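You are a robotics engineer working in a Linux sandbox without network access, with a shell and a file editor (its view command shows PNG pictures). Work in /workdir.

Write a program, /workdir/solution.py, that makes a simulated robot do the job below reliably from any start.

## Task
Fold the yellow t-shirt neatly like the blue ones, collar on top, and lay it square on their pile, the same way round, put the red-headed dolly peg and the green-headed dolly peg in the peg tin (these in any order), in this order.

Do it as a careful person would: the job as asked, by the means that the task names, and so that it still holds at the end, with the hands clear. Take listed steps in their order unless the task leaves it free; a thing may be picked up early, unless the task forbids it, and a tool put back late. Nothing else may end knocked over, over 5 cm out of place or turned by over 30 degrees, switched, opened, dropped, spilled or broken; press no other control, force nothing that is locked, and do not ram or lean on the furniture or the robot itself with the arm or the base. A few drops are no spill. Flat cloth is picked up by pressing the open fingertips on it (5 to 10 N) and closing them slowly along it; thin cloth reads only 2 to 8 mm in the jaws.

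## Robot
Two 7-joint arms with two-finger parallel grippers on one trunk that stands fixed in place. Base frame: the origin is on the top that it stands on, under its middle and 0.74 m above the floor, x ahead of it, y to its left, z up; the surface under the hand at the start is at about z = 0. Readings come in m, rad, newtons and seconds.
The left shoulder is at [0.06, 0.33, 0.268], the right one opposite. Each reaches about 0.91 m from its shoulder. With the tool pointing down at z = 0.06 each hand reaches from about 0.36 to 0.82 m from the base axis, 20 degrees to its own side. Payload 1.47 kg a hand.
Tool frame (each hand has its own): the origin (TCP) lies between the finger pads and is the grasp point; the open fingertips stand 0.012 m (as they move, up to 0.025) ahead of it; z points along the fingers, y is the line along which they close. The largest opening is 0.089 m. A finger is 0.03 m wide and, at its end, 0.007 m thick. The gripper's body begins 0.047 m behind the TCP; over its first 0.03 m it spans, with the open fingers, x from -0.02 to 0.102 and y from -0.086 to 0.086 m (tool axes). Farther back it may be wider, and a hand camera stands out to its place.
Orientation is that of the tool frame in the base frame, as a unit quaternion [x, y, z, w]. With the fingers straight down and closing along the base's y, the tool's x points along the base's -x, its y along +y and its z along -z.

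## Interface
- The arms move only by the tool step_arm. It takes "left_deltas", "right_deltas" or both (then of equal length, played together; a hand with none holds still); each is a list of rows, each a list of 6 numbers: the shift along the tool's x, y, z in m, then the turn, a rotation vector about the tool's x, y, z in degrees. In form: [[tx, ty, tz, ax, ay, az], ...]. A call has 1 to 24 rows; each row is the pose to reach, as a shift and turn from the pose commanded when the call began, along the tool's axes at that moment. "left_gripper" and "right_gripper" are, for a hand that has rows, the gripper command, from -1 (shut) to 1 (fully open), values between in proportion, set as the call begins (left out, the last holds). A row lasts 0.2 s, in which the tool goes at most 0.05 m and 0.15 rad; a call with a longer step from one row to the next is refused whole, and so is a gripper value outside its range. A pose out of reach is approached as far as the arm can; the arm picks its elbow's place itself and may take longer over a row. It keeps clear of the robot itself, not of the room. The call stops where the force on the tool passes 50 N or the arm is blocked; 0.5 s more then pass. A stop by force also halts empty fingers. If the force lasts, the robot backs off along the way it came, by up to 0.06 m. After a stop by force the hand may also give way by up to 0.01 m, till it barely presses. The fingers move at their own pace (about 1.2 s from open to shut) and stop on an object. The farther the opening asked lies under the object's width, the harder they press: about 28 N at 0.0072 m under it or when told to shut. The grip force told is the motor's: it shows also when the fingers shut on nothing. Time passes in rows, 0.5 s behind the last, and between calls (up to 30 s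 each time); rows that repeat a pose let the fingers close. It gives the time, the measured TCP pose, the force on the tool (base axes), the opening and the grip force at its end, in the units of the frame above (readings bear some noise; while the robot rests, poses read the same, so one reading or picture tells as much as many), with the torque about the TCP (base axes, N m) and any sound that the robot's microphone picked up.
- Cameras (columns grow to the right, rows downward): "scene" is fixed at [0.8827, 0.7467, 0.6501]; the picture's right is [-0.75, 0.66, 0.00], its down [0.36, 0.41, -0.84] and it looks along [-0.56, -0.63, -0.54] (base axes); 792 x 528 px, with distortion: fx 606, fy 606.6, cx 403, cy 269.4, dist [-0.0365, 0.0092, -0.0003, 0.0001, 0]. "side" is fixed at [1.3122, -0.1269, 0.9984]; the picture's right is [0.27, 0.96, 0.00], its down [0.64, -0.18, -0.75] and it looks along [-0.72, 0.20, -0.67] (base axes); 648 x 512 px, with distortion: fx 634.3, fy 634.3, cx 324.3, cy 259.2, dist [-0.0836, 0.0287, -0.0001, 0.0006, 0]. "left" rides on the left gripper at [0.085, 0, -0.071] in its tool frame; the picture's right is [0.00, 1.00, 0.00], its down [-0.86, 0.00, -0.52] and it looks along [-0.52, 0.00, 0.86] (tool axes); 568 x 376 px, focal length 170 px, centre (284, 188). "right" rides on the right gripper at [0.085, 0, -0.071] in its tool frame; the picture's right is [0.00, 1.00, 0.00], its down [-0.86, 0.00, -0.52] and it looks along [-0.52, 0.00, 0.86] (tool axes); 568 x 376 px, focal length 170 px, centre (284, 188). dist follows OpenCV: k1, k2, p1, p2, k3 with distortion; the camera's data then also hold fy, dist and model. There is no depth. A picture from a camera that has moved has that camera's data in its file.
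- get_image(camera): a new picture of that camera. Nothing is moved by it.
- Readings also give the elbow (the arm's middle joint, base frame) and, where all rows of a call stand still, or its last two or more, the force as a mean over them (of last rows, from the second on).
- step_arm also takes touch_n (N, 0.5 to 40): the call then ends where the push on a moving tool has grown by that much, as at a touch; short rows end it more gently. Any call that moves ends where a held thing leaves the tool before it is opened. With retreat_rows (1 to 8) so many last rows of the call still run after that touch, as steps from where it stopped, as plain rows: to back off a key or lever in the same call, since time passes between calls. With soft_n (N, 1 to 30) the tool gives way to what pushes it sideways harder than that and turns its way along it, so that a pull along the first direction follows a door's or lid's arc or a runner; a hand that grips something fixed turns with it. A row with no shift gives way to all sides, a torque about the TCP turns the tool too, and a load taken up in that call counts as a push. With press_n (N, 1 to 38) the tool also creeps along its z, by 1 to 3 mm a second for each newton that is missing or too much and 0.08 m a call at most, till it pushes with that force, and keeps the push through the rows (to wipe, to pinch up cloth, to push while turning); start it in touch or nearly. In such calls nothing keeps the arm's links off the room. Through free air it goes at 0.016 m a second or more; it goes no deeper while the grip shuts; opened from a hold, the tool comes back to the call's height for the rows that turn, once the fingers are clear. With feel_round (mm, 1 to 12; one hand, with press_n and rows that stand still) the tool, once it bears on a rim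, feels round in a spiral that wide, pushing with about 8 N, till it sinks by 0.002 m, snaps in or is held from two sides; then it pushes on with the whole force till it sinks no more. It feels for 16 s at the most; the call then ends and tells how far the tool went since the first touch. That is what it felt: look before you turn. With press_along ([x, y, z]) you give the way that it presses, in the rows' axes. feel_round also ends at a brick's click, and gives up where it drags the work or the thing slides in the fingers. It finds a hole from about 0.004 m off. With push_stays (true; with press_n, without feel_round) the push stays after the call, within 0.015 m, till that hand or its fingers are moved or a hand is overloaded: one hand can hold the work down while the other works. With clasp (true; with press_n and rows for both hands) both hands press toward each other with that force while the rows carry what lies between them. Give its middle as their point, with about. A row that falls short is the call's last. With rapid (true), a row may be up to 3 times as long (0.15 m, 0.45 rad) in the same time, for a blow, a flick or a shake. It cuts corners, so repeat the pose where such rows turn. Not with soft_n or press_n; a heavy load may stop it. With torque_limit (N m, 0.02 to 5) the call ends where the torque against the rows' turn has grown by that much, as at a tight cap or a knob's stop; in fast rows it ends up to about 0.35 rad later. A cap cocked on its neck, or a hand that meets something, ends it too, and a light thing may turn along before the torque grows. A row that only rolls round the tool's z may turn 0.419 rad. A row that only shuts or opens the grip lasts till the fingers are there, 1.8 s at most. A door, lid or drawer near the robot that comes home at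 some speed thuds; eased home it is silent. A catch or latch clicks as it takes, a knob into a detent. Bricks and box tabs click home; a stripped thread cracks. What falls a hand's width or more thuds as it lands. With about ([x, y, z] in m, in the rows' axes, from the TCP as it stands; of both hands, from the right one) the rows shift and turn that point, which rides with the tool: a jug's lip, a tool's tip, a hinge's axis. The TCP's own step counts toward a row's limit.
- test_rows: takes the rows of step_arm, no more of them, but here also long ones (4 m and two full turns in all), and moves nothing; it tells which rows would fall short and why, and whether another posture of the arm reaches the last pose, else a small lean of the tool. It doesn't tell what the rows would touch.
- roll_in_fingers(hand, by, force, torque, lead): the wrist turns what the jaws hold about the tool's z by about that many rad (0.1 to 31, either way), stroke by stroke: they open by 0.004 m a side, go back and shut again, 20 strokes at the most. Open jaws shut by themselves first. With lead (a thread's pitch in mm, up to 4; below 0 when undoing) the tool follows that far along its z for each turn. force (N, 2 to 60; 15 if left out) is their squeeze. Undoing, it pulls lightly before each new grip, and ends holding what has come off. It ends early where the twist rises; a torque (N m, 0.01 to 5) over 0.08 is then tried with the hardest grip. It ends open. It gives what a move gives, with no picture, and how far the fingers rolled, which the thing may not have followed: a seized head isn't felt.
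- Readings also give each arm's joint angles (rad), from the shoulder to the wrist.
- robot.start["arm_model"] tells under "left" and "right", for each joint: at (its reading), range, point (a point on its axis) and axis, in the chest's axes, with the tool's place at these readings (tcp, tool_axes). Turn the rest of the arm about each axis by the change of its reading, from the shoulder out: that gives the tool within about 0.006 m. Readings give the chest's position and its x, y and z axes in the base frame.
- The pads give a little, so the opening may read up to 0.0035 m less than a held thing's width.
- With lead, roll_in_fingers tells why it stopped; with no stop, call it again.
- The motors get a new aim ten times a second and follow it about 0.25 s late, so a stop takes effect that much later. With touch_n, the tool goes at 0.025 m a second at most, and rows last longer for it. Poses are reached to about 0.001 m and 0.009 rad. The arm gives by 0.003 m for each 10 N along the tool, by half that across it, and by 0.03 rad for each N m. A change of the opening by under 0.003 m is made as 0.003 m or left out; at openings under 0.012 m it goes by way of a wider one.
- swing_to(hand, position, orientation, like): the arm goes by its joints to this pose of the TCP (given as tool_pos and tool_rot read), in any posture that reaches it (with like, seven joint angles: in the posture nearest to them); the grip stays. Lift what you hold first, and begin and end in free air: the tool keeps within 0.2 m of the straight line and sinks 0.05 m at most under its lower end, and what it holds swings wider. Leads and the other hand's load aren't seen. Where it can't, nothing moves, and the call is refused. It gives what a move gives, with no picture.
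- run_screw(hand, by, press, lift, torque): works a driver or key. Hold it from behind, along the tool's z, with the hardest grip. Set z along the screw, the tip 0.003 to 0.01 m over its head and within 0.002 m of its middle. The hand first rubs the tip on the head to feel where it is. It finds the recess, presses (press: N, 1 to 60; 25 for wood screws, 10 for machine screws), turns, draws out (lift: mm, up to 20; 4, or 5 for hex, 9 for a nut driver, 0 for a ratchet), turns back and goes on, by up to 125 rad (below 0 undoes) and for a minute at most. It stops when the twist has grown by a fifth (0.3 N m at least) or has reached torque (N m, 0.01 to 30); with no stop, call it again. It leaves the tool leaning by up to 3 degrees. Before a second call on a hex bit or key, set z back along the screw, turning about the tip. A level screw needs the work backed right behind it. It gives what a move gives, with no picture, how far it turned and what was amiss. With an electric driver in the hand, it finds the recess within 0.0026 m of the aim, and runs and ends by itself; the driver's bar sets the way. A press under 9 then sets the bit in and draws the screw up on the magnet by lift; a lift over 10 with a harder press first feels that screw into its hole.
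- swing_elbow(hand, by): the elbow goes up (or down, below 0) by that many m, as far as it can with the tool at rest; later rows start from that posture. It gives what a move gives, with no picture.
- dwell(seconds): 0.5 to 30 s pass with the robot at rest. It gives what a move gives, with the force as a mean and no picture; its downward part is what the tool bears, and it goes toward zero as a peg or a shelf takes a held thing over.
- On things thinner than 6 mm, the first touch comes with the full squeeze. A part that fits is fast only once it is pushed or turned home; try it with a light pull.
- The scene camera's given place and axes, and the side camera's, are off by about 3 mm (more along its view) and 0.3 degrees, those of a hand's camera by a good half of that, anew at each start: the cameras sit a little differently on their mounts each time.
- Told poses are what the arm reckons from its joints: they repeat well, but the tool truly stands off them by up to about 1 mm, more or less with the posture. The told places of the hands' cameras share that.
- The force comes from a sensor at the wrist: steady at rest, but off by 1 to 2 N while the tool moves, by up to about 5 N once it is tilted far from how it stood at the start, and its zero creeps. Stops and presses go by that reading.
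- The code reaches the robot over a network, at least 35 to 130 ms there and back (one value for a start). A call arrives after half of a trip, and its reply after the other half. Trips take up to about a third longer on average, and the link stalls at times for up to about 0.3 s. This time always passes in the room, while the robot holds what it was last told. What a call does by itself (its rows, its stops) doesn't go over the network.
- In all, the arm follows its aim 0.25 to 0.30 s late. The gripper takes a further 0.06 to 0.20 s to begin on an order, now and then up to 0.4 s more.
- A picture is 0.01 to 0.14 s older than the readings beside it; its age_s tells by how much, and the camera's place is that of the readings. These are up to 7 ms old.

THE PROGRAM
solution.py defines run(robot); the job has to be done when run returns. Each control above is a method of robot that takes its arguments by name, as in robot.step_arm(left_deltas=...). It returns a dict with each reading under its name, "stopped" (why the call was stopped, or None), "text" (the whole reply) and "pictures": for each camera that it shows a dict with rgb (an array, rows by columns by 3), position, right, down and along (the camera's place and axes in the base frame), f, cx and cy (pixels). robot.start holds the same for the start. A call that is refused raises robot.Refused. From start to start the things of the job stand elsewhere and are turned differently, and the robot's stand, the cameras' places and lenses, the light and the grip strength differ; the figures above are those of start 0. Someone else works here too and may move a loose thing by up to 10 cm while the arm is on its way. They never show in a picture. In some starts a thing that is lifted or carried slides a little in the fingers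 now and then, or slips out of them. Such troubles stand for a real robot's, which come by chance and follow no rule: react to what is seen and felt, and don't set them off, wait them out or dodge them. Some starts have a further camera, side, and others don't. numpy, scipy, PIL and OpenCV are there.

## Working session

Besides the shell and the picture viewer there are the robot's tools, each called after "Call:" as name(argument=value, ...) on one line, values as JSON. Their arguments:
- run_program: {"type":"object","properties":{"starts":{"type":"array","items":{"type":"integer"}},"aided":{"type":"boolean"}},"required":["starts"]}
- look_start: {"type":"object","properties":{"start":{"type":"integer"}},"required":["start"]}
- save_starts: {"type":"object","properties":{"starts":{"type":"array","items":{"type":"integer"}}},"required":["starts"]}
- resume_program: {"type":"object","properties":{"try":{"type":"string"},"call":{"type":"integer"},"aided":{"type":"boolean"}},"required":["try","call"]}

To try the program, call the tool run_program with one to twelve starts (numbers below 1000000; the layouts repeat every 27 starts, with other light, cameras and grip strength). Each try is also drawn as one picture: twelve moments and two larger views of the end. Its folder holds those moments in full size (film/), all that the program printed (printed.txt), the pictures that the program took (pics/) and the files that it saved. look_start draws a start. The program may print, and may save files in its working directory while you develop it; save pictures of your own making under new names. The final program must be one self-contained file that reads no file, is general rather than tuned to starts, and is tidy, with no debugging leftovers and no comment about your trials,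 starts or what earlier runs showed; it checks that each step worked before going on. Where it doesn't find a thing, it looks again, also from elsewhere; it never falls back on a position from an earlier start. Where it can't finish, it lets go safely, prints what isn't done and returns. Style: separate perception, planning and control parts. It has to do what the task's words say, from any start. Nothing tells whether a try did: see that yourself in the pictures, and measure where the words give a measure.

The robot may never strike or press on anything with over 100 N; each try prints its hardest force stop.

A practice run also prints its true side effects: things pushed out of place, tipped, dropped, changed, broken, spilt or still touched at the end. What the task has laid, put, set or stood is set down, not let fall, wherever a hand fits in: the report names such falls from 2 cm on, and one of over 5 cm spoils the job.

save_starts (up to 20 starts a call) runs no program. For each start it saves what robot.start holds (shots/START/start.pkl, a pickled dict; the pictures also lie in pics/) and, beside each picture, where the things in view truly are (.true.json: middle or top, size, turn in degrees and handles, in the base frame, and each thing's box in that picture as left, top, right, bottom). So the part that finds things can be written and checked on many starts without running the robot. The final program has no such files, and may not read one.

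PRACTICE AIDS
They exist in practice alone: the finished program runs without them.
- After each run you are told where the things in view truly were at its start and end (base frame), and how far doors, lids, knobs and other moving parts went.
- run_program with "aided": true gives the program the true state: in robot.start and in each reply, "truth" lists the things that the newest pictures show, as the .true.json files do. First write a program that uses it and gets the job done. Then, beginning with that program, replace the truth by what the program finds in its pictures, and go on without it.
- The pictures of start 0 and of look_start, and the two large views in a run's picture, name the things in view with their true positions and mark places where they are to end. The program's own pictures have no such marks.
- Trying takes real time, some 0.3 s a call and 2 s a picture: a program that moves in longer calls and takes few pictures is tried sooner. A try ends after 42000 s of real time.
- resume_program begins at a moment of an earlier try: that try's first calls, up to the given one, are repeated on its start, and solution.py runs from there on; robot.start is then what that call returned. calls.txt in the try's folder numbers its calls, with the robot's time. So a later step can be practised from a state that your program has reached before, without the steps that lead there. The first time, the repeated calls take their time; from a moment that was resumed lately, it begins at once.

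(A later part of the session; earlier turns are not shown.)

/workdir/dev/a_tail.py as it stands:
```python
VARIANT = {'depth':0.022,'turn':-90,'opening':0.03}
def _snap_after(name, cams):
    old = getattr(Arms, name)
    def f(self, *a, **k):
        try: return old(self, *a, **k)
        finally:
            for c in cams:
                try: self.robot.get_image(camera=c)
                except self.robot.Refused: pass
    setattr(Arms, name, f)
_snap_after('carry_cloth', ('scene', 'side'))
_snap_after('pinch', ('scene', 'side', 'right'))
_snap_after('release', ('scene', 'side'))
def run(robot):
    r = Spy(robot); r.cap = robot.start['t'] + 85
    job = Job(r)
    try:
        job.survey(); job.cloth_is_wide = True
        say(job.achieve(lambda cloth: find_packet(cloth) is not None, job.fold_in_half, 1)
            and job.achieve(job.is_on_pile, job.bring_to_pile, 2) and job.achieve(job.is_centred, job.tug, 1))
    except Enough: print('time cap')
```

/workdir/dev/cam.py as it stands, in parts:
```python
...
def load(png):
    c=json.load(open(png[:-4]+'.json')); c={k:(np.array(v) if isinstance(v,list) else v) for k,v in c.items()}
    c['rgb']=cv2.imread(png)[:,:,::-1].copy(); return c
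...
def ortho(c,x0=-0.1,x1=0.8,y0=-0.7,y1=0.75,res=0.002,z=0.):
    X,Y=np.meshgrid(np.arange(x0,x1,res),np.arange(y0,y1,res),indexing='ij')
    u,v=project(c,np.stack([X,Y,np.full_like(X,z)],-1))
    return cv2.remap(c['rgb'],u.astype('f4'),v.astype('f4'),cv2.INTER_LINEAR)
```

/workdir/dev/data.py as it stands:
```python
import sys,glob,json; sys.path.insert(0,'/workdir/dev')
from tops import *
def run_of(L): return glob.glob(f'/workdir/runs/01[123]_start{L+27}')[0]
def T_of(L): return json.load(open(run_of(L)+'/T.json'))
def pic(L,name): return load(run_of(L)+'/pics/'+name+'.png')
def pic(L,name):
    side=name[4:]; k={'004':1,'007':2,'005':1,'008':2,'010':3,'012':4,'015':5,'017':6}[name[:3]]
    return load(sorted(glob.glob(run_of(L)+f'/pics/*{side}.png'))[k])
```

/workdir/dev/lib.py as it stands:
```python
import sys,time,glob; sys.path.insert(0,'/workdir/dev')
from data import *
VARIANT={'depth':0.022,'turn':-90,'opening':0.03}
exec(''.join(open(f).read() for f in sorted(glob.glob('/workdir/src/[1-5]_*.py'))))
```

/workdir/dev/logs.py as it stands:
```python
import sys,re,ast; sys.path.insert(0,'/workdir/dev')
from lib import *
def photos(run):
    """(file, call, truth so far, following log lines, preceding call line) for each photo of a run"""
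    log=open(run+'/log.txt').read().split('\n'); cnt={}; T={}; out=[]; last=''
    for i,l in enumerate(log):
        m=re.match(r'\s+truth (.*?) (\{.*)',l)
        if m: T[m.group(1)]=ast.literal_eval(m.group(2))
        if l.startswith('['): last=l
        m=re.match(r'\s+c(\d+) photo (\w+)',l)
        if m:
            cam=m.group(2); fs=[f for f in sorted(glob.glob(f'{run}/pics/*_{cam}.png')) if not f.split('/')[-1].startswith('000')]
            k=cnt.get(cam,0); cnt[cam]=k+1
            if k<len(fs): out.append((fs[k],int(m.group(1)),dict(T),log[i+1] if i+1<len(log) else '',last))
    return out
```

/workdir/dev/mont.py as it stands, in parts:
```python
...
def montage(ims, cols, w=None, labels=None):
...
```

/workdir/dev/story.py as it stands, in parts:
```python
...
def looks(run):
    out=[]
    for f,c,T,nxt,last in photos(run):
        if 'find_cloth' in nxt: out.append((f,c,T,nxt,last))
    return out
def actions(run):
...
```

View /workdir/runs/016_start26/film.png

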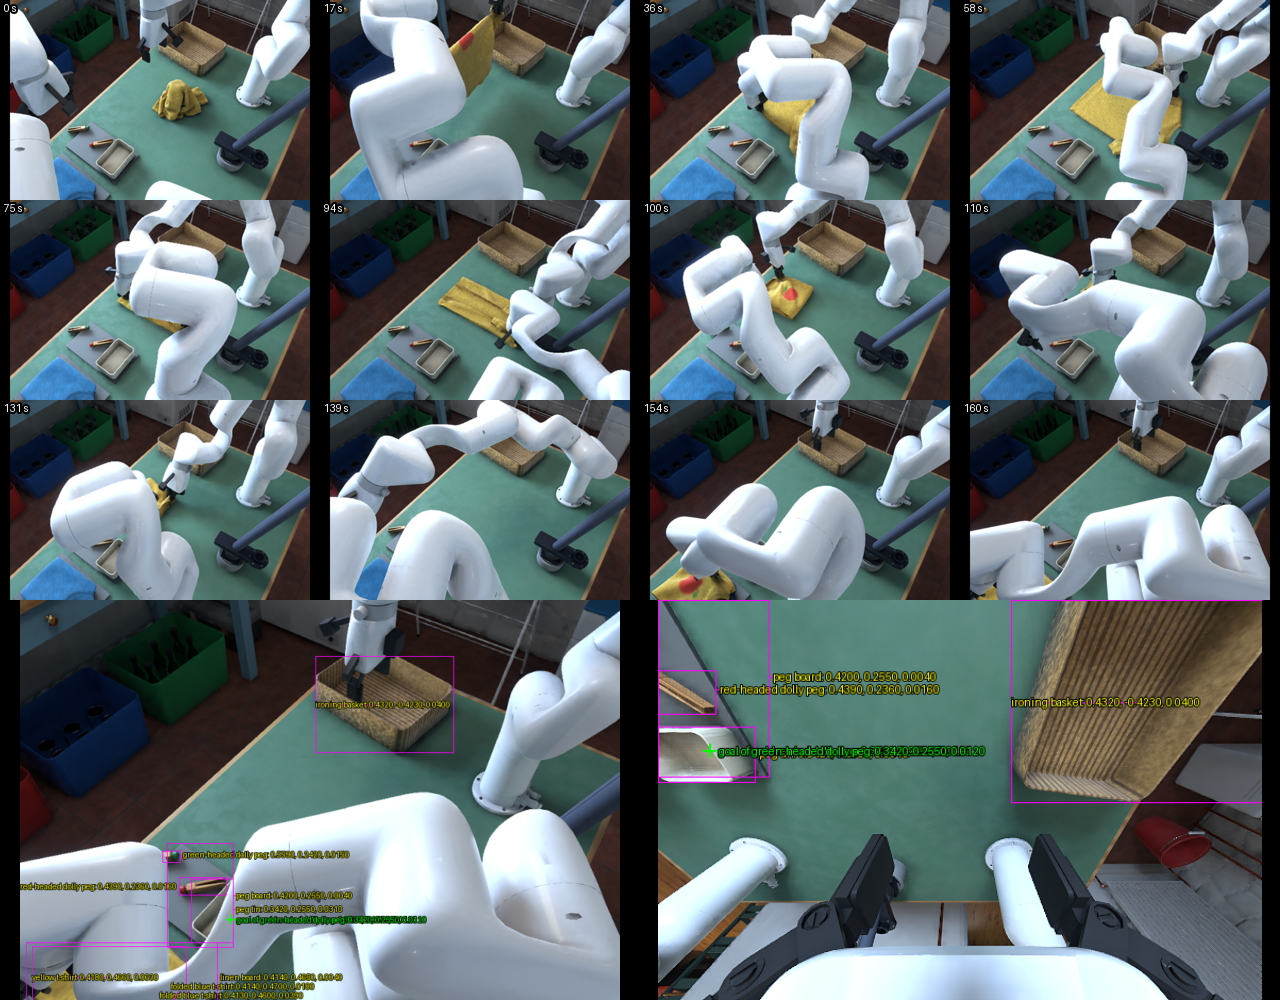

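```bash
cd /workdir; grep -v "truth .*\(peg\|blue\)" runs/016_start26/log.txt | grep -v "photo s" | awk '!/truth/ || NR%1==0' | cut -c1-330 | uniq | head -120; ls runs/016_start26/pics/*.png | xargs -n1 basename | tr '\n' ' '
```

```text
[6s t=81.7 c1] swing l:[0.36  0.36  0.361] F[-0.2 -0.2  0.1] w88.7 r:[ 0.269 -0.061  0.34 ] F[0.2 0.4 0.1] w88.7 
[12s t=83.3 c2] swing l:[0.36 0.36 0.36] F[-0.1 -0.4  0.1] w88.7 r:[ 0.29 -0.1   0.38] F[0.  0.1 0.2] w88.7 
     truth yellow t-shirt {'centre': [0.308, -0.055, 0.008], 'corners': [[0.127, 0.035, 0.01], [0.117, -0.145, 0.004], [0.532, -0.145, 0.008], [0.53, 0.048, 0.002]], 'own_corners': [[0.528, 0.005, 0.015], [0.527, -0.087, 0.02], [0.227, -0.107, 0.02], [0.222, -0.018, 0.016]], 'neck': [0.11, -0.058, 0.002], 'lies_open': 0.54, 'top
   c3 photo left
   c4 photo right
       find_cloth  cloth area 0.074 hem (0.525 -0.052 a1 L0.000 W0.172) body (0.321 -0.058 a1 L0.414 W0.172) packet None cpu 0.04
       find_pile  (0.412 0.464 a-1 L0.232 W0.184) cpu 0.04
       find_tin  (0.342 0.256 a90 L0.125 W0.085) cpu 0.22
[19s t=84.9 c5] look_at_cloth/search/look_from l:[0.35  0.299 0.27 ] F[ 0.  -0.3  0.3] w88.7 r:[ 0.29  -0.056  0.359] F[-0.1 -0.1  0.1] w88.7 
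   c6 photo right
       find_cloth  cloth area 0.079 hem (0.532 -0.051 a1 L0.000 W0.180) body (0.321 -0.059 a0 L0.426 W0.180) packet None cpu 0.04
[36s t=87.4 c7] fold_in_half/f/pinch/press l:[0.133 0.012 0.033] F[ 0.2 -0.4  0.3] w35.4 r:[ 0.132 -0.13   0.032] F[0.3 0.3 0.2] w35.4 
[59s t=88.6 c8] fold_in_half/f/pinch/press/stay l:[0.133 0.012 0.029] F[1.  1.2 6.6] w35.7 r:[ 0.132 -0.128  0.028] F[ 1.  -0.8  7.9] w35.7 
[261s t=94.2 c9] fold_in_half/f/pinch/stay l:[0.133 0.011 0.03 ] F[ 1.4 -0.8  7. ] w3.7 r:[ 0.132 -0.126  0.029] F[1.  1.9 7.1] w5.1 
     truth yellow t-shirt {'centre': [0.298, -0.054, 0.008], 'corners': [[0.132, 0.035, 0.005], [0.103, -0.117, 0.006], [0.523, -0.144, 0.009], [0.521, 0.048, 0.004]], 'own_corners': [[0.52, 0.003, 0.013], [0.518, -0.085, 0.019], [0.216, -0.107, 0.02], [0.209, -0.014, 0.017]], 'neck': [0.111, -0.059, 0.012], 'lies_open': 0.52, '
   c12 photo right
[470s t=100.4 c13] fold_in_half/f/carry_cloth l:[0.545 0.013 0.037] F[ 0.2 -0.8  1.6] w3.1 r:[ 0.546 -0.133  0.038] F[0.1 0.5 2. ] w5.1 
     truth yellow t-shirt {'centre': [0.451, -0.058, 0.014], 'corners': [[0.345, 0.032, 0.014], [0.362, -0.156, 0.026], [0.534, -0.153, 0.017], [0.527, 0.051, 0.002]], 'own_corners': [[0.532, -0.001, 0.005], [0.531, -0.079, 0.007], [0.473, -0.104, 0.008], [0.445, -0.01, 0.016]], 'neck': [0.555, -0.056, 0.024], 'lies_open': 0.27,
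     truth yellow t-shirt {'centre': [0.451, -0.058, 0.014], 'corners': [[0.345, 0.032, 0.014], [0.362, -0.156, 0.026], [0.534, -0.153, 0.017], [0.527, 0.051, 0.002]], 'own_corners': [[0.532, -0.001, 0.005], [0.531, -0.079, 0.007], [0.473, -0.104, 0.008], [0.445, -0.011, 0.016]], 'neck': [0.554, -0.056, 0.024], 'lies_open': 0.27
[529s t=103.5 c16] fold_in_half/f/release l:[0.59  0.014 0.126] F[ 0.1 -0.4  0. ] w29.9 r:[ 0.59  -0.134  0.126] F[ 0.2 -0.4 -0.1] w29.9 
     truth yellow t-shirt {'centre': [0.444, -0.057, 0.014], 'corners': [[0.339, 0.031, 0.011], [0.355, -0.156, 0.023], [0.558, -0.145, 0.018], [0.52, 0.051, 0.002]], 'own_corners': [[0.524, -0.002, 0.009], [0.524, -0.076, 0.009], [0.467, -0.101, 0.009], [0.438, -0.011, 0.015]], 'neck': [0.556, -0.053, 0.002], 'lies_open': 0.29,
[540s t=106.3 c19] look_at_cloth/search/look_from l:[0.35 0.3  0.27] F[ 0.1 -0.3  0.3] w88.7 r:[ 0.419 -0.06   0.273] F[-0.7 -0.2  0.1] w88.7 
   c20 photo right
       find_cloth  cloth area 0.041 hem (0.541 -0.056 a10 L0.000 W0.184) body None packet (0.448 -0.057 a-175 L0.212 W0.197) cpu 0.07
[546s t=108.2 c21] bring_to_pile/spin/look_from l:[0.35 0.3  0.27] F[ 0.2 -0.2  0.3] w88.7 r:[ 0.446 -0.056  0.175] F[ 0.   0.3 -0.1] w88.7 
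[564s t=109.8 c22] bring_to_pile/spin/press l:[0.35 0.3  0.27] F[ 0.3 -0.2  0.4] w88.7 r:[ 0.448 -0.056  0.026] F[0.  0.2 1.8] w88.7 
[600s t=111.0 c23] bring_to_pile/spin/press/stay l:[0.35 0.3  0.27] F[ 0.3 -0.3  0.3] w88.7 r:[ 0.448 -0.056  0.024] F[-0.3 -0.2  3.7] w88.7 
[822s t=116.5 c24] bring_to_pile/spin l:[0.35 0.3  0.27] F[ 0.2 -0.2  0.3] w88.7 r:[ 0.42  -0.04   0.024] F[0.3 0.4 5.2] w88.7 
[861s t=118.3 c25] bring_to_pile/spin l:[0.35 0.3  0.27] F[ 0.3 -0.3  0.3] w88.7 r:[ 0.422 -0.04   0.114] F[-0.1  0.   0. ] w88.7 
[877s t=121.5 c26] look_at_cloth/search/look_from l:[0.35 0.3  0.27] F[ 0.2 -0.4  0.4] w88.7 r:[ 0.381 -0.04   0.273] F[-0.2  0.2  0.1] w88.7 
     truth yellow t-shirt {'centre': [0.423, -0.04, 0.013], 'corners': [[0.328, -0.132, 0.002], [0.512, -0.146, 0.012], [0.529, 0.041, 0.025], [0.324, 0.065, 0.018]], 'own_corners': [[0.334, -0.08, 0.009], [0.347, -0.006, 0.009], [0.41, 0.008, 0.009], [0.424, -0.089, 0.01]], 'neck': [0.31, -0.025, 0.002], 'lies_open': 0.29, 'top
   c27 photo right
       find_cloth  cloth area 0.041 hem (0.517 -0.050 a-7 L0.000 W0.186) body None packet (0.418 -0.041 a-5 L0.210 W0.197) cpu 0.08
[884s t=122.7 c28] bring_to_pile/look_at_pile/search/look_from l:[0.372 0.464 0.273] F[-0.1 -0.4  0.2] w88.7 r:[ 0.35  -0.2    0.269] F[ 0.5 -0.6 -0.2] w88.7 
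   c29 photo left
       find_pile  (0.411 0.462 a-1 L0.228 W0.187) cpu 0.07
[892s t=123.9 c30] bring_to_pile/look_from l:[0.35 0.3  0.27] F[ 0.2 -0.5  0.1] w88.7 r:[ 0.35  -0.2    0.268] F[ 0.1 -0.1  0.2] w88.7 
[921s t=126.5 c31] bring_to_pile/f/pinch/press l:[0.35  0.034 0.036] F[ 0.  -0.3  0.9] w54.1 r:[ 0.339 -0.11   0.034] F[0.  0.1 0.8] w54.1 
[970s t=127.7 c32] bring_to_pile/f/pinch/press/stay l:[0.351 0.033 0.032] F[-0.3  0.2  2.9] w54.1 r:[ 0.34  -0.108  0.032] F[-0.6 -1.2  4.5] w54.4 
[1020s t=128.9 c33] bring_to_pile/f/pinch/press/stay l:[0.352 0.032 0.031] F[0.  0.6 4.7] w54.4 r:[ 0.34  -0.108  0.031] F[-0.1 -1.4  5.5] w54.4 
[1148s t=131.5 c34] bring_to_pile/f/pinch/stay l:[0.353 0.03  0.034] F[-0.7 -0.5 12. ] w8.5 r:[ 0.342 -0.106  0.034] F[ 1.  -0.5 10.5] w8.2 
     truth yellow t-shirt {'centre': [0.411, -0.039, 0.012], 'corners': [[0.323, -0.121, 0.006], [0.494, -0.145, 0.018], [0.512, 0.043, 0.009], [0.341, 0.058, 0.011]], 'own_corners': [[0.344, -0.077, 0.009], [0.343, -0.005, 0.006], [0.401, 0.007, 0.011], [0.411, -0.086, 0.011]], 'neck': [0.325, -0.024, 0.012], 'lies_open': 0.24,
   c37 photo right
[1318s t=134.3 c38] bring_to_pile/f/carry_cloth l:[0.472 0.028 0.308] F[-0.1 -2.2  0.3] w8.2 r:[ 0.457 -0.12   0.306] F[ 0.3  1.9 -0.6] w7.1 
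     truth yellow t-shirt {'centre': [0.474, -0.039, 0.216], 'corners': [[0.444, -0.135, 0.281], [0.509, -0.127, 0.15], [0.535, 0.028, 0.15], [0.462, 0.057, 0.285]], 'own_corners': [[0.459, -0.091, 0.282], [0.467, -0.009, 0.275], [0.47, 0.01, 0.223], [0.462, -0.085, 0.21]], 'neck': [0.447, -0.034, 0.275], 'lies_open': 0.1, 'top_
     truth yellow t-shirt {'centre': [0.472, -0.039, 0.216], 'corners': [[0.444, -0.135, 0.281], [0.502, -0.126, 0.148], [0.53, 0.028, 0.148], [0.462, 0.057, 0.285]], 'own_corners': [[0.459, -0.091, 0.282], [0.467, -0.009, 0.275], [0.469, 0.01, 0.224], [0.459, -0.085, 0.211]], 'neck': [0.446, -0.034, 0.275], 'lies_open': 0.1, 't
[1562s t=138.6 c41] bring_to_pile/f/carry_cloth l:[0.516 0.531 0.312] F[-0.1 -1.9  0.3] w8.2 r:[0.503 0.38  0.304] F[-0.7  1.4  0. ] w7.1 
     truth yellow t-shirt {'centre': [0.524, 0.467, 0.22], 'corners': [[0.492, 0.379, 0.283], [0.562, 0.383, 0.155], [0.584, 0.533, 0.156], [0.504, 0.56, 0.289]], 'own_corners': [[0.512, 0.414, 0.289], [0.513, 0.496, 0.277], [0.517, 0.515, 0.227], [0.517, 0.423, 0.219]], 'neck': [0.495, 0.469, 0.278], 'lies_open': 0.1, 'top_z': 
     truth yellow t-shirt {'centre': [0.524, 0.467, 0.22], 'corners': [[0.492, 0.379, 0.282], [0.563, 0.383, 0.155], [0.585, 0.533, 0.157], [0.504, 0.56, 0.289]], 'own_corners': [[0.512, 0.414, 0.288], [0.513, 0.496, 0.277], [0.517, 0.515, 0.226], [0.518, 0.423, 0.218]], 'neck': [0.495, 0.469, 0.278], 'lies_open': 0.1, 'top_z': 
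[1754s t=142.4 c44] bring_to_pile/f/carry_cloth l:[0.353 0.534 0.09 ] F[ 0.7 -1.3  1.7] w8.2 r:[0.354 0.389 0.089] F[0.9 0.6 1.6] w7.1 
     truth yellow t-shirt {'centre': [0.42, 0.468, 0.063], 'corners': [[0.337, 0.385, 0.057], [0.511, 0.371, 0.076], [0.52, 0.557, 0.064], [0.341, 0.563, 0.066]], 'own_corners': [[0.354, 0.418, 0.063], [0.354, 0.498, 0.056], [0.41, 0.52, 0.058], [0.418, 0.42, 0.06]], 'neck': [0.332, 0.472, 0.057], 'lies_open': 0.25, 'top_z': 0.0
     truth yellow t-shirt {'centre': [0.42, 0.468, 0.063], 'corners': [[0.337, 0.385, 0.057], [0.511, 0.371, 0.076], [0.52, 0.557, 0.064], [0.341, 0.563, 0.066]], 'own_corners': [[0.353, 0.418, 0.063], [0.354, 0.498, 0.056], [0.41, 0.52, 0.058], [0.418, 0.42, 0.06]], 'neck': [0.332, 0.472, 0.057], 'lies_open': 0.25, 'top_z': 0.0
[1917s t=146.3 c47] bring_to_pile/f/release l:[0.32  0.535 0.179] F[ 0.  -0.5  0.2] w40.1 r:[0.318 0.389 0.178] F[-0.2  0.1 -0.1] w40.5 
     truth yellow t-shirt {'centre': [0.418, 0.469, 0.063], 'corners': [[0.312, 0.39, 0.069], [0.513, 0.368, 0.069], [0.522, 0.557, 0.059], [0.309, 0.563, 0.051]], 'own_corners': [[0.34, 0.42, 0.059], [0.352, 0.497, 0.057], [0.411, 0.52, 0.059], [0.418, 0.421, 0.059]], 'neck': [0.325, 0.474, 0.051], 'lies_open': 0.29, 'top_z': 0
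[1940s t=149.1 c50] look_at_cloth/search/look_from l:[0.371 0.462 0.273] F[-0.3 -0.4  0.2] w88.4 r:[ 0.351 -0.2    0.27 ] F[ 0.   0.1 -0.2] w88.4 
   c51 photo left
       find_cloth  cloth area 0.040 hem (0.515 0.468 a-2 L0.000 W0.192) body None packet (0.412 0.473 a-4 L0.212 W0.197) cpu 0.09
[1974s t=151.3 c52] tug/f/pinch/press l:[0.406 0.388 0.088] F[-0.1 -0.6  1.3] w30.3 r:[ 0.35 -0.2   0.27] F[ 0.   0.1 -0.2] w88.4 
[2028s t=152.5 c53] tug/f/pinch/press/stay l:[0.406 0.388 0.085] F[-0.8 -0.5  4.4] w30.3 r:[ 0.35 -0.2   0.27] F[-0.3  0.1  0. ] w88.4 
[2089s t=153.9 c54] tug/f/pinch/stay l:[0.406 0.388 0.085] F[0.3 0.8 3.5] w3.7 r:[ 0.35 -0.2   0.27] F[ 0.2  0.4 -0.3] w88.4 
     truth yellow t-shirt {'centre': [0.417, 0.466, 0.062], 'corners': [[0.308, 0.388, 0.062], [0.506, 0.368, 0.074], [0.519, 0.554, 0.072], [0.308, 0.56, 0.061]], 'own_corners': [[0.34, 0.419, 0.059], [0.352, 0.496, 0.057], [0.411, 0.519, 0.059], [0.418, 0.421, 0.057]], 'neck': [0.324, 0.47, 0.051], 'lies_open': 0.28, 'top_z': 
   c57 photo right
[2156s t=155.3 c58] tug/f/carry_cloth l:[0.405 0.381 0.093] F[ 0.  -0.2  0.8] w3.7 r:[ 0.35 -0.2   0.27] F[-0.1  0.1 -0.3] w88.4 
     truth yellow t-shirt {'centre': [0.417, 0.463, 0.064], 'corners': [[0.31, 0.38, 0.058], [0.507, 0.367, 0.073], [0.515, 0.551, 0.08], [0.307, 0.553, 0.066]], 'own_corners': [[0.339, 0.418, 0.059], [0.352, 0.496, 0.057], [0.411, 0.519, 0.059], [0.418, 0.42, 0.058]], 'neck': [0.322, 0.463, 0.051], 'lies_open': 0.28, 'top_z': 0
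[2249s t=157.9 c61] tug/f/release l:[0.405 0.38  0.182] F[ 0.1 -0.3 -0.1] w29.6 r:[ 0.35 -0.2   0.27] F[ 0.1  0.4 -0.4] w88.4 
     truth yellow t-shirt {'centre': [0.418, 0.466, 0.063], 'corners': [[0.309, 0.383, 0.061], [0.512, 0.367, 0.068], [0.52, 0.555, 0.067], [0.308, 0.557, 0.056]], 'own_corners': [[0.339, 0.419, 0.06], [0.352, 0.497, 0.057], [0.411, 0.519, 0.059], [0.418, 0.425, 0.059]], 'neck': [0.321, 0.465, 0.051], 'lies_open': 0.29, 'top_z':
[2269s t=160.4 c64] look_at_cloth/search/look_from l:[0.372 0.471 0.273] F[-0.2 -0.6  0. ] w88.7 r:[ 0.35 -0.2   0.27] F[0.1 0.3 0. ] w88.4 
   c65 photo left
       find_cloth  cloth area 0.040 hem (0.514 0.464 a-2 L0.000 W0.189) body None packet (0.411 0.468 a-3 L0.211 W0.193) cpu 0.09
True
067_scene.png 070_left.png 071_right.png 074_right.png 079_scene.png 080_side.png 081_right.png 084_scene.png 085_side.png 087_scene.png 088_side.png 090_right.png 099_right.png 102_left.png 109_scene.png 110_side.png 111_right.png 113_scene.png 114_side.png 116_scene.png 117_side.png 119_scene.png 120_side.png 122_scene.png 123_side.png 125_left.png 129_scene.png 130_side.png 131_right.png 133_scene.png 134_side.png 136_scene.png 137_side.png 139_left.png 
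```

```bash
cd /workdir
cat dev/mont.py; cat > /tmp/v.py <<'E'
import sys; sys.path.insert(0,'/workdir/dev')
from lib import *
from mont import montage
R='/workdir/runs/016_start26/pics/'
ims=[]
for f,c,z in (('090_right',(0.448,-0.057),0.012),('099_right',(0.42,-0.04),0.012),('125_left',(0.413,0.46),0.06),('139_left',(0.413,0.46),0.06)):
    p=load(R+f+'.png'); im=ortho(p,c[0]-0.16,c[0]+0.16,c[1]-0.16,c[1]+0.16,res=0.0008,z=z)[:400,:400,::-1].copy()
    if z>0.05: cv2.rectangle(im,(int(200-0.0945/0.0008),int(200-0.1145/0.0008)),(int(200+0.0945/0.0008),int(200+0.1145/0.0008)),(255,255,255),1)
    ims.append(im)
for f in ('088_side','110_side','114_side','117_side','120_side','123_side','137_side','122_scene'):
    ims.append(cv2.resize(cv2.imread(R+f+'.png'),(400,316),interpolation=cv2.INTER_AREA))
ims=[np.pad(i,((0,400-i.shape[0]),(0,0),(0,0))) for i in ims]
cv2.imwrite('/workdir/tmp/a.png',np.vstack([np.hstack(ims[i:i+4]) for i in (0,4,8)]))
E
python3 /tmp/v.py
```

```text
import cv2, numpy as np, sys
def montage(ims, cols, w=None, labels=None):
    out=[]
    for i,im in enumerate(ims):
        if isinstance(im,str): im=cv2.imread(im)
        if im is None: im=np.zeros((100,150,3),np.uint8)
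        if im.ndim==2: im=cv2.cvtColor(im,cv2.COLOR_GRAY2BGR)
        if w: im=cv2.resize(im,(w,int(im.shape[0]*w/im.shape[1])),interpolation=cv2.INTER_AREA if w<im.shape[1] else cv2.INTER_CUBIC)
        im=im.copy()
        if labels:
            cv2.putText(im,str(labels[i]),(3,16),0,0.5,(0,0,0),3);cv2.putText(im,str(labels[i]),(3,16),0,0.5,(255,255,255),1)
        out.append(im)
    H=max(o.shape[0] for o in out);W=max(o.shape[1] for o in out)
    rows=(len(out)+cols-1)//cols
    M=np.zeros((H*rows,W*cols,3),np.uint8)
    for i,o in enumerate(out):
        M[(i//cols)*H:(i//cols)*H+o.shape[0],(i%cols)*W:(i%cols)*W+o.shape[1]]=o
    return M
if __name__=='__main__':
    cv2.imwrite(sys.argv[1],montage(sys.argv[4:],int(sys.argv[2]),int(sys.argv[3]) or None,[s.split('/')[-1] for s in sys.argv[4:]]))
```

View /workdir/tmp/a.png

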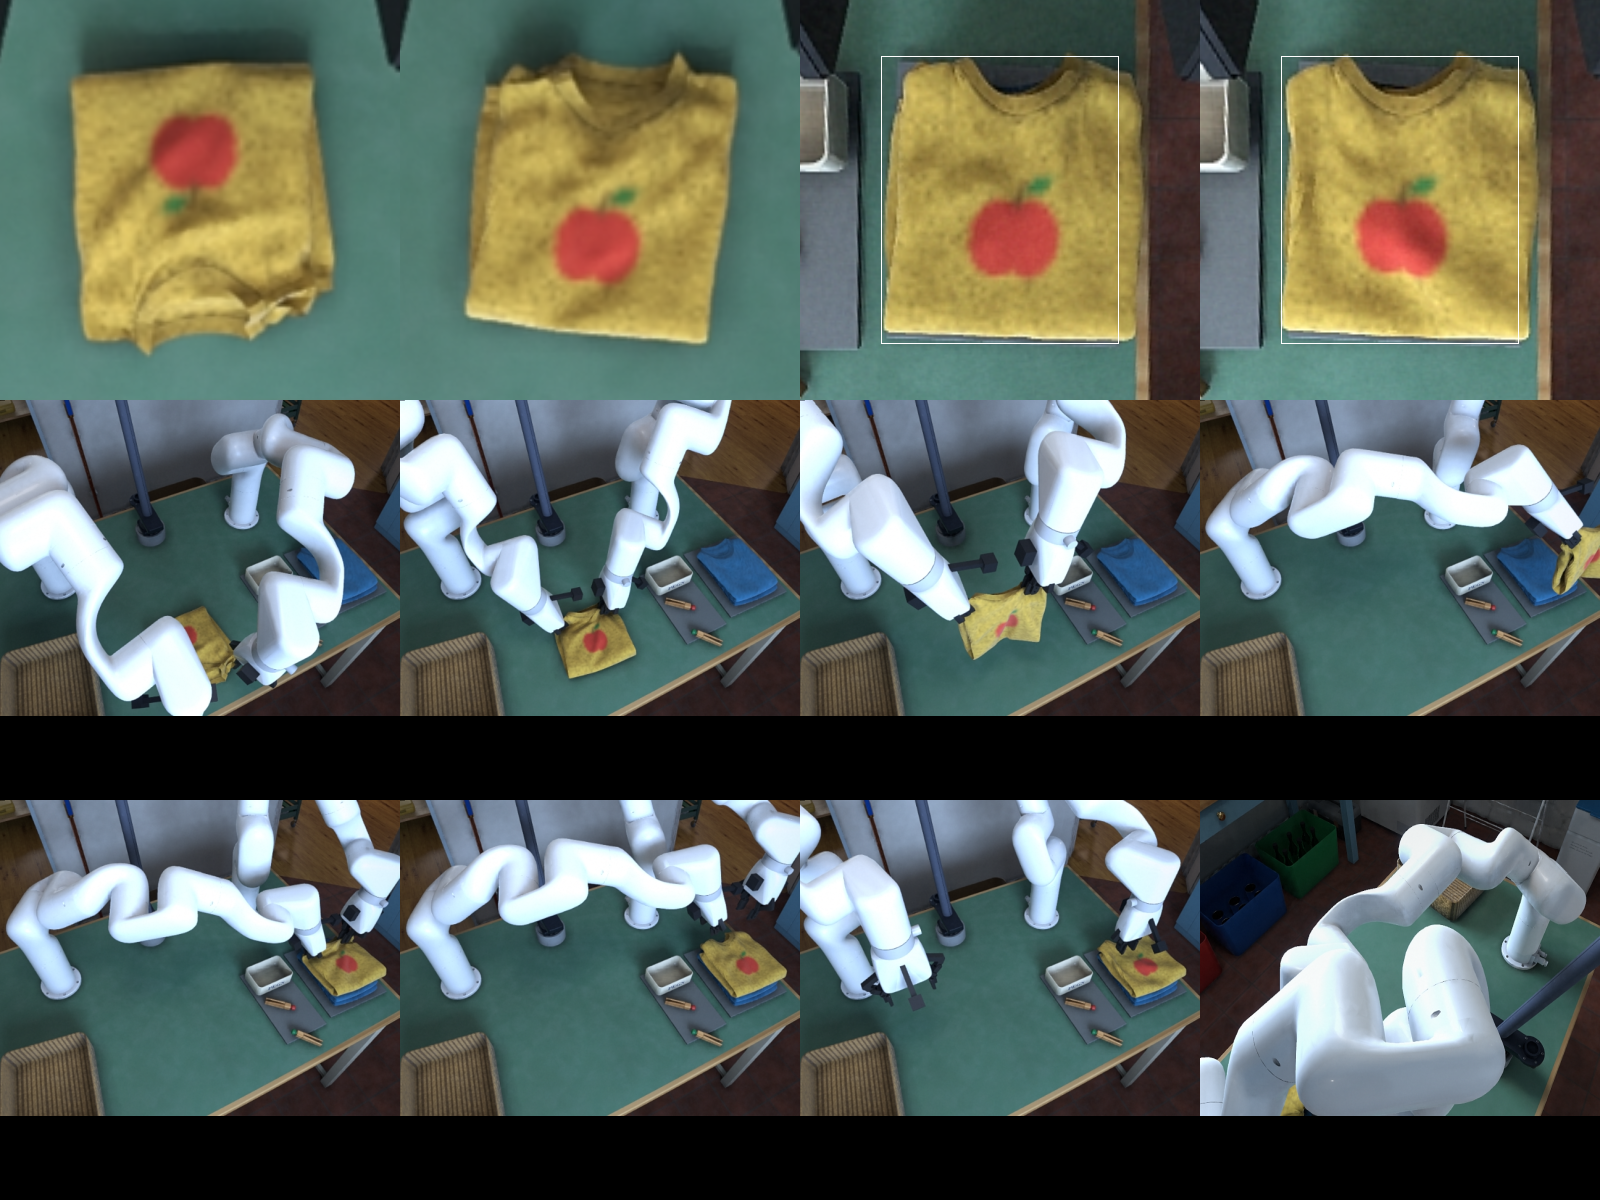

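```bash
cd /workdir; python3 dev/story.py 015 8 3 7 12 11 24 1 17
```

```text
1 stretch_b@10 lay_by_he@25 fold@40 fold@49 fold_in_h@58 bring_to_@67 bring_to_@85 stretch_b@106 let_go@112 do_pegs@115
3 drag_heap@20 stretch_b@27 smooth_he@44 lay_by_he@50 let_go@53 lay_by_he@58 let_go@61 lay_by_he@66 fold@81 fold@90 fold_in_h@99 bring_to_@108 let_go@116 do_pegs@119
7 drag_heap@10 stretch_b@17 smooth_he@34 lay_by_he@40 let_go@43 lay_by_he@48 fold@63 fold@72 fold_in_h@81 bring_to_@90 let_go@105 do_pegs@108
11 drag_heap@10 stretch_b@17 let_go@18 stretch_b@23 lay_by_he@38 fold@53 let_go@56 fold@61 fold@70 fold_in_h@79 bring_to_@88 stretch_b@108 let_go@113 do_pegs@116
12 stretch_b@10 lay_by_he@25 smooth_he@40 fold@45 fold@54 fold_in_h@63 bring_to_@72 stretch_b@92 let_go@98 stretch_b@105 let_go@106 do_pegs@107
17 stretch_b@10 lay_by_he@25 fold@40 fold@49 fold_in_h@58 bring_to_@67 stretch_b@87 let_go@100 do_pegs@101
24 drag_heap@12 stretch_b@19 let_go@20 stretch_b@25 lay_by_he@40 let_go@43 lay_by_he@48 smooth_he@63 fold@69 fold@78 fold_in_h@87 slide_in@96 bring_to_@101 let_go@115 do_pegs@118
```

View /workdir/tmp/a.png

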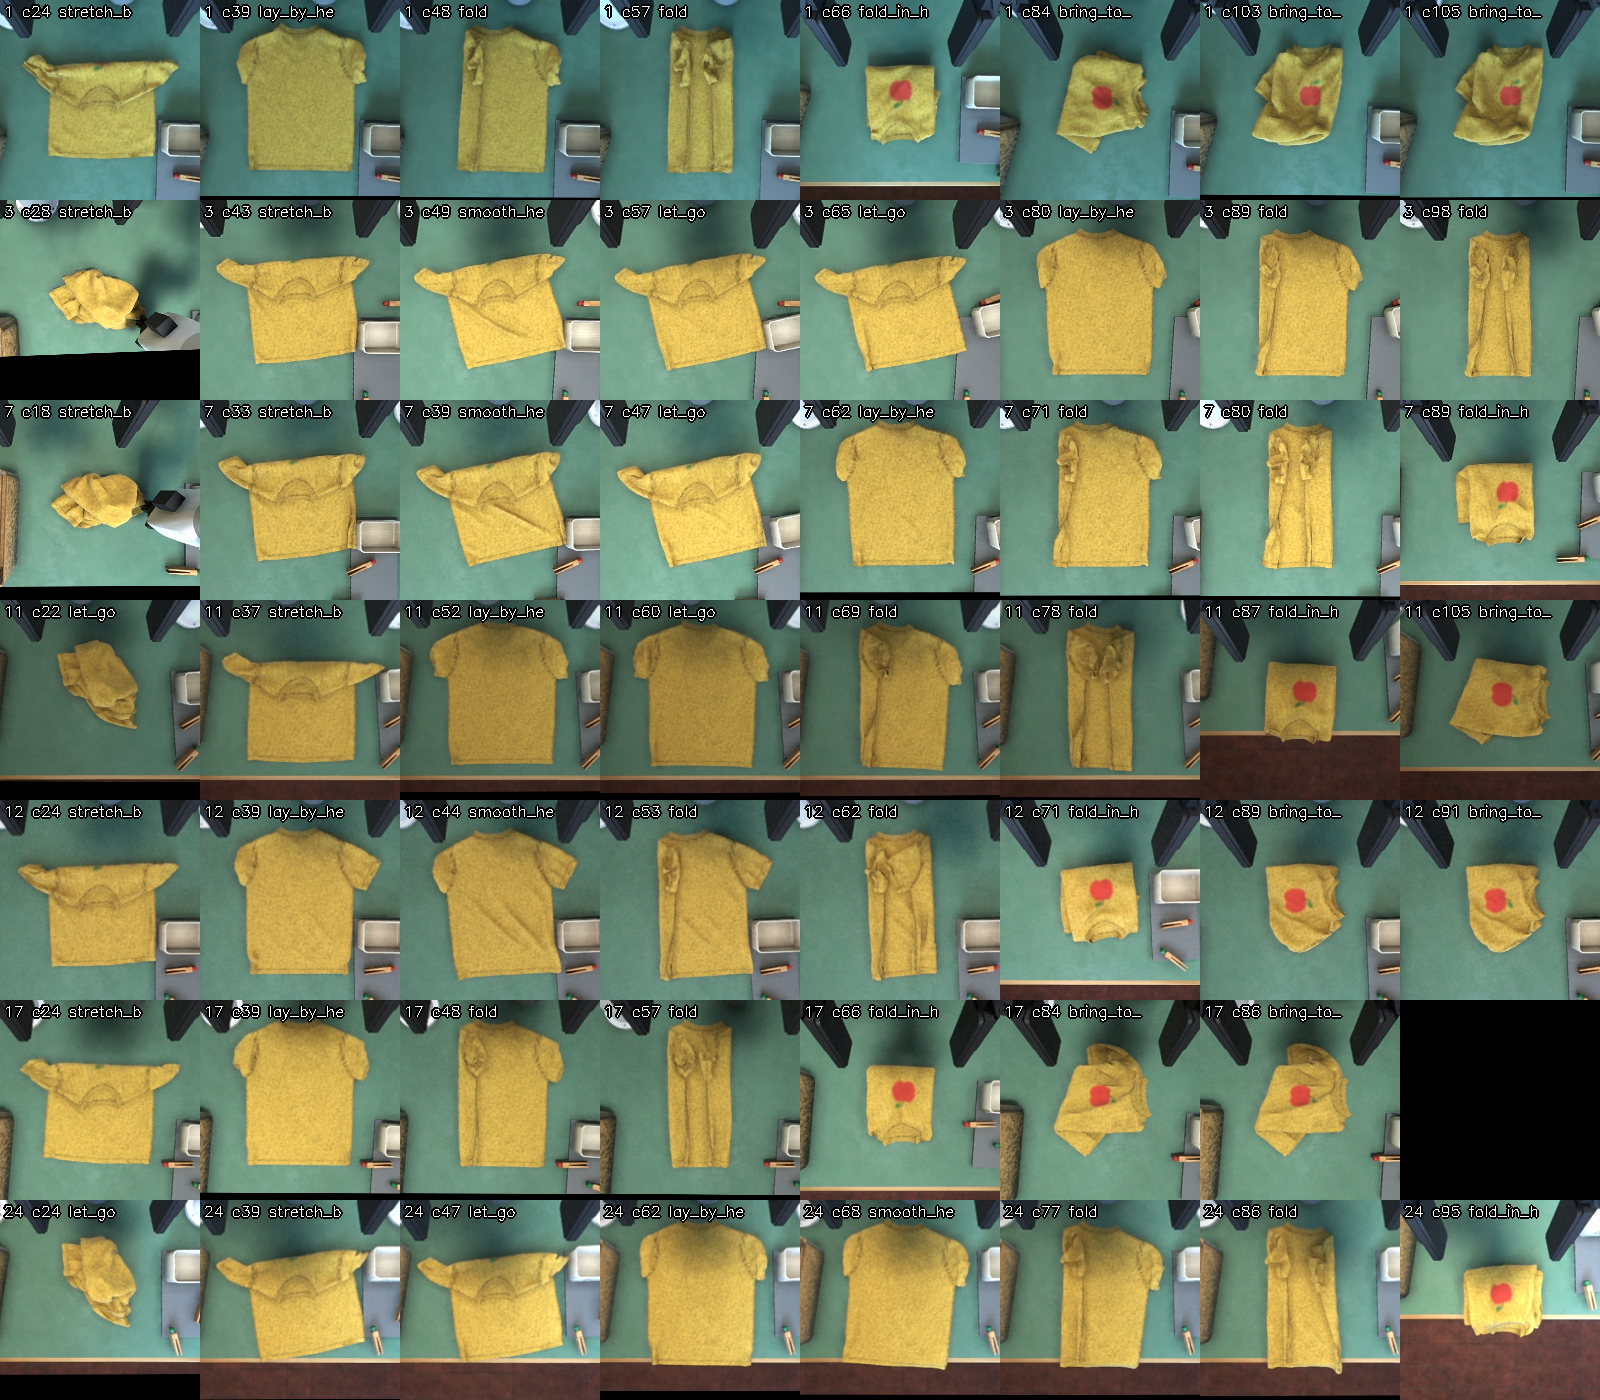

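```bash
cd /workdir; cat > dev/strips.py <<'E'
"""strips.py RUN: views before/after side folds"""
import sys; sys.path.insert(0,'/workdir/dev')
from story import *
runs=sorted(glob.glob(f'/workdir/runs/{sys.argv[1]}_*'),key=lambda r:int(r.split('start')[1]))
if sys.argv[3:]: runs=[r for r in runs if r.split('start')[1] in sys.argv[3:]]
ims=[];lab=[]
for run in runs:
    A=actions(run); n=run.split('start')[1]; L=looks(run)
    ch=[c for a,c,_ in A if a=='fold_in_half']
    if not ch: continue
    pre=[x for x in L if x[1]<ch[0]]; post=[x for x in L if x[1]>ch[0]]
    for k in map(int,sys.argv[2].split(',')):
        f,c,T,nxt,last=(pre[k] if k<0 else post[k])
        t=T['yellow t-shirt']['centre']; y=t[1]
        im=ortho(load(f),0.08,0.62,y-0.2,y+0.2,res=0.0015,z=0.006)[:,:,::-1].copy()
        ims.append(im); lab.append(f'{n} c{c}')
cv2.imwrite('/workdir/tmp/a.png',montage(ims,6,None,lab))
E
python3 dev/strips.py 015 -2,-1
```

```text
(no output)
```

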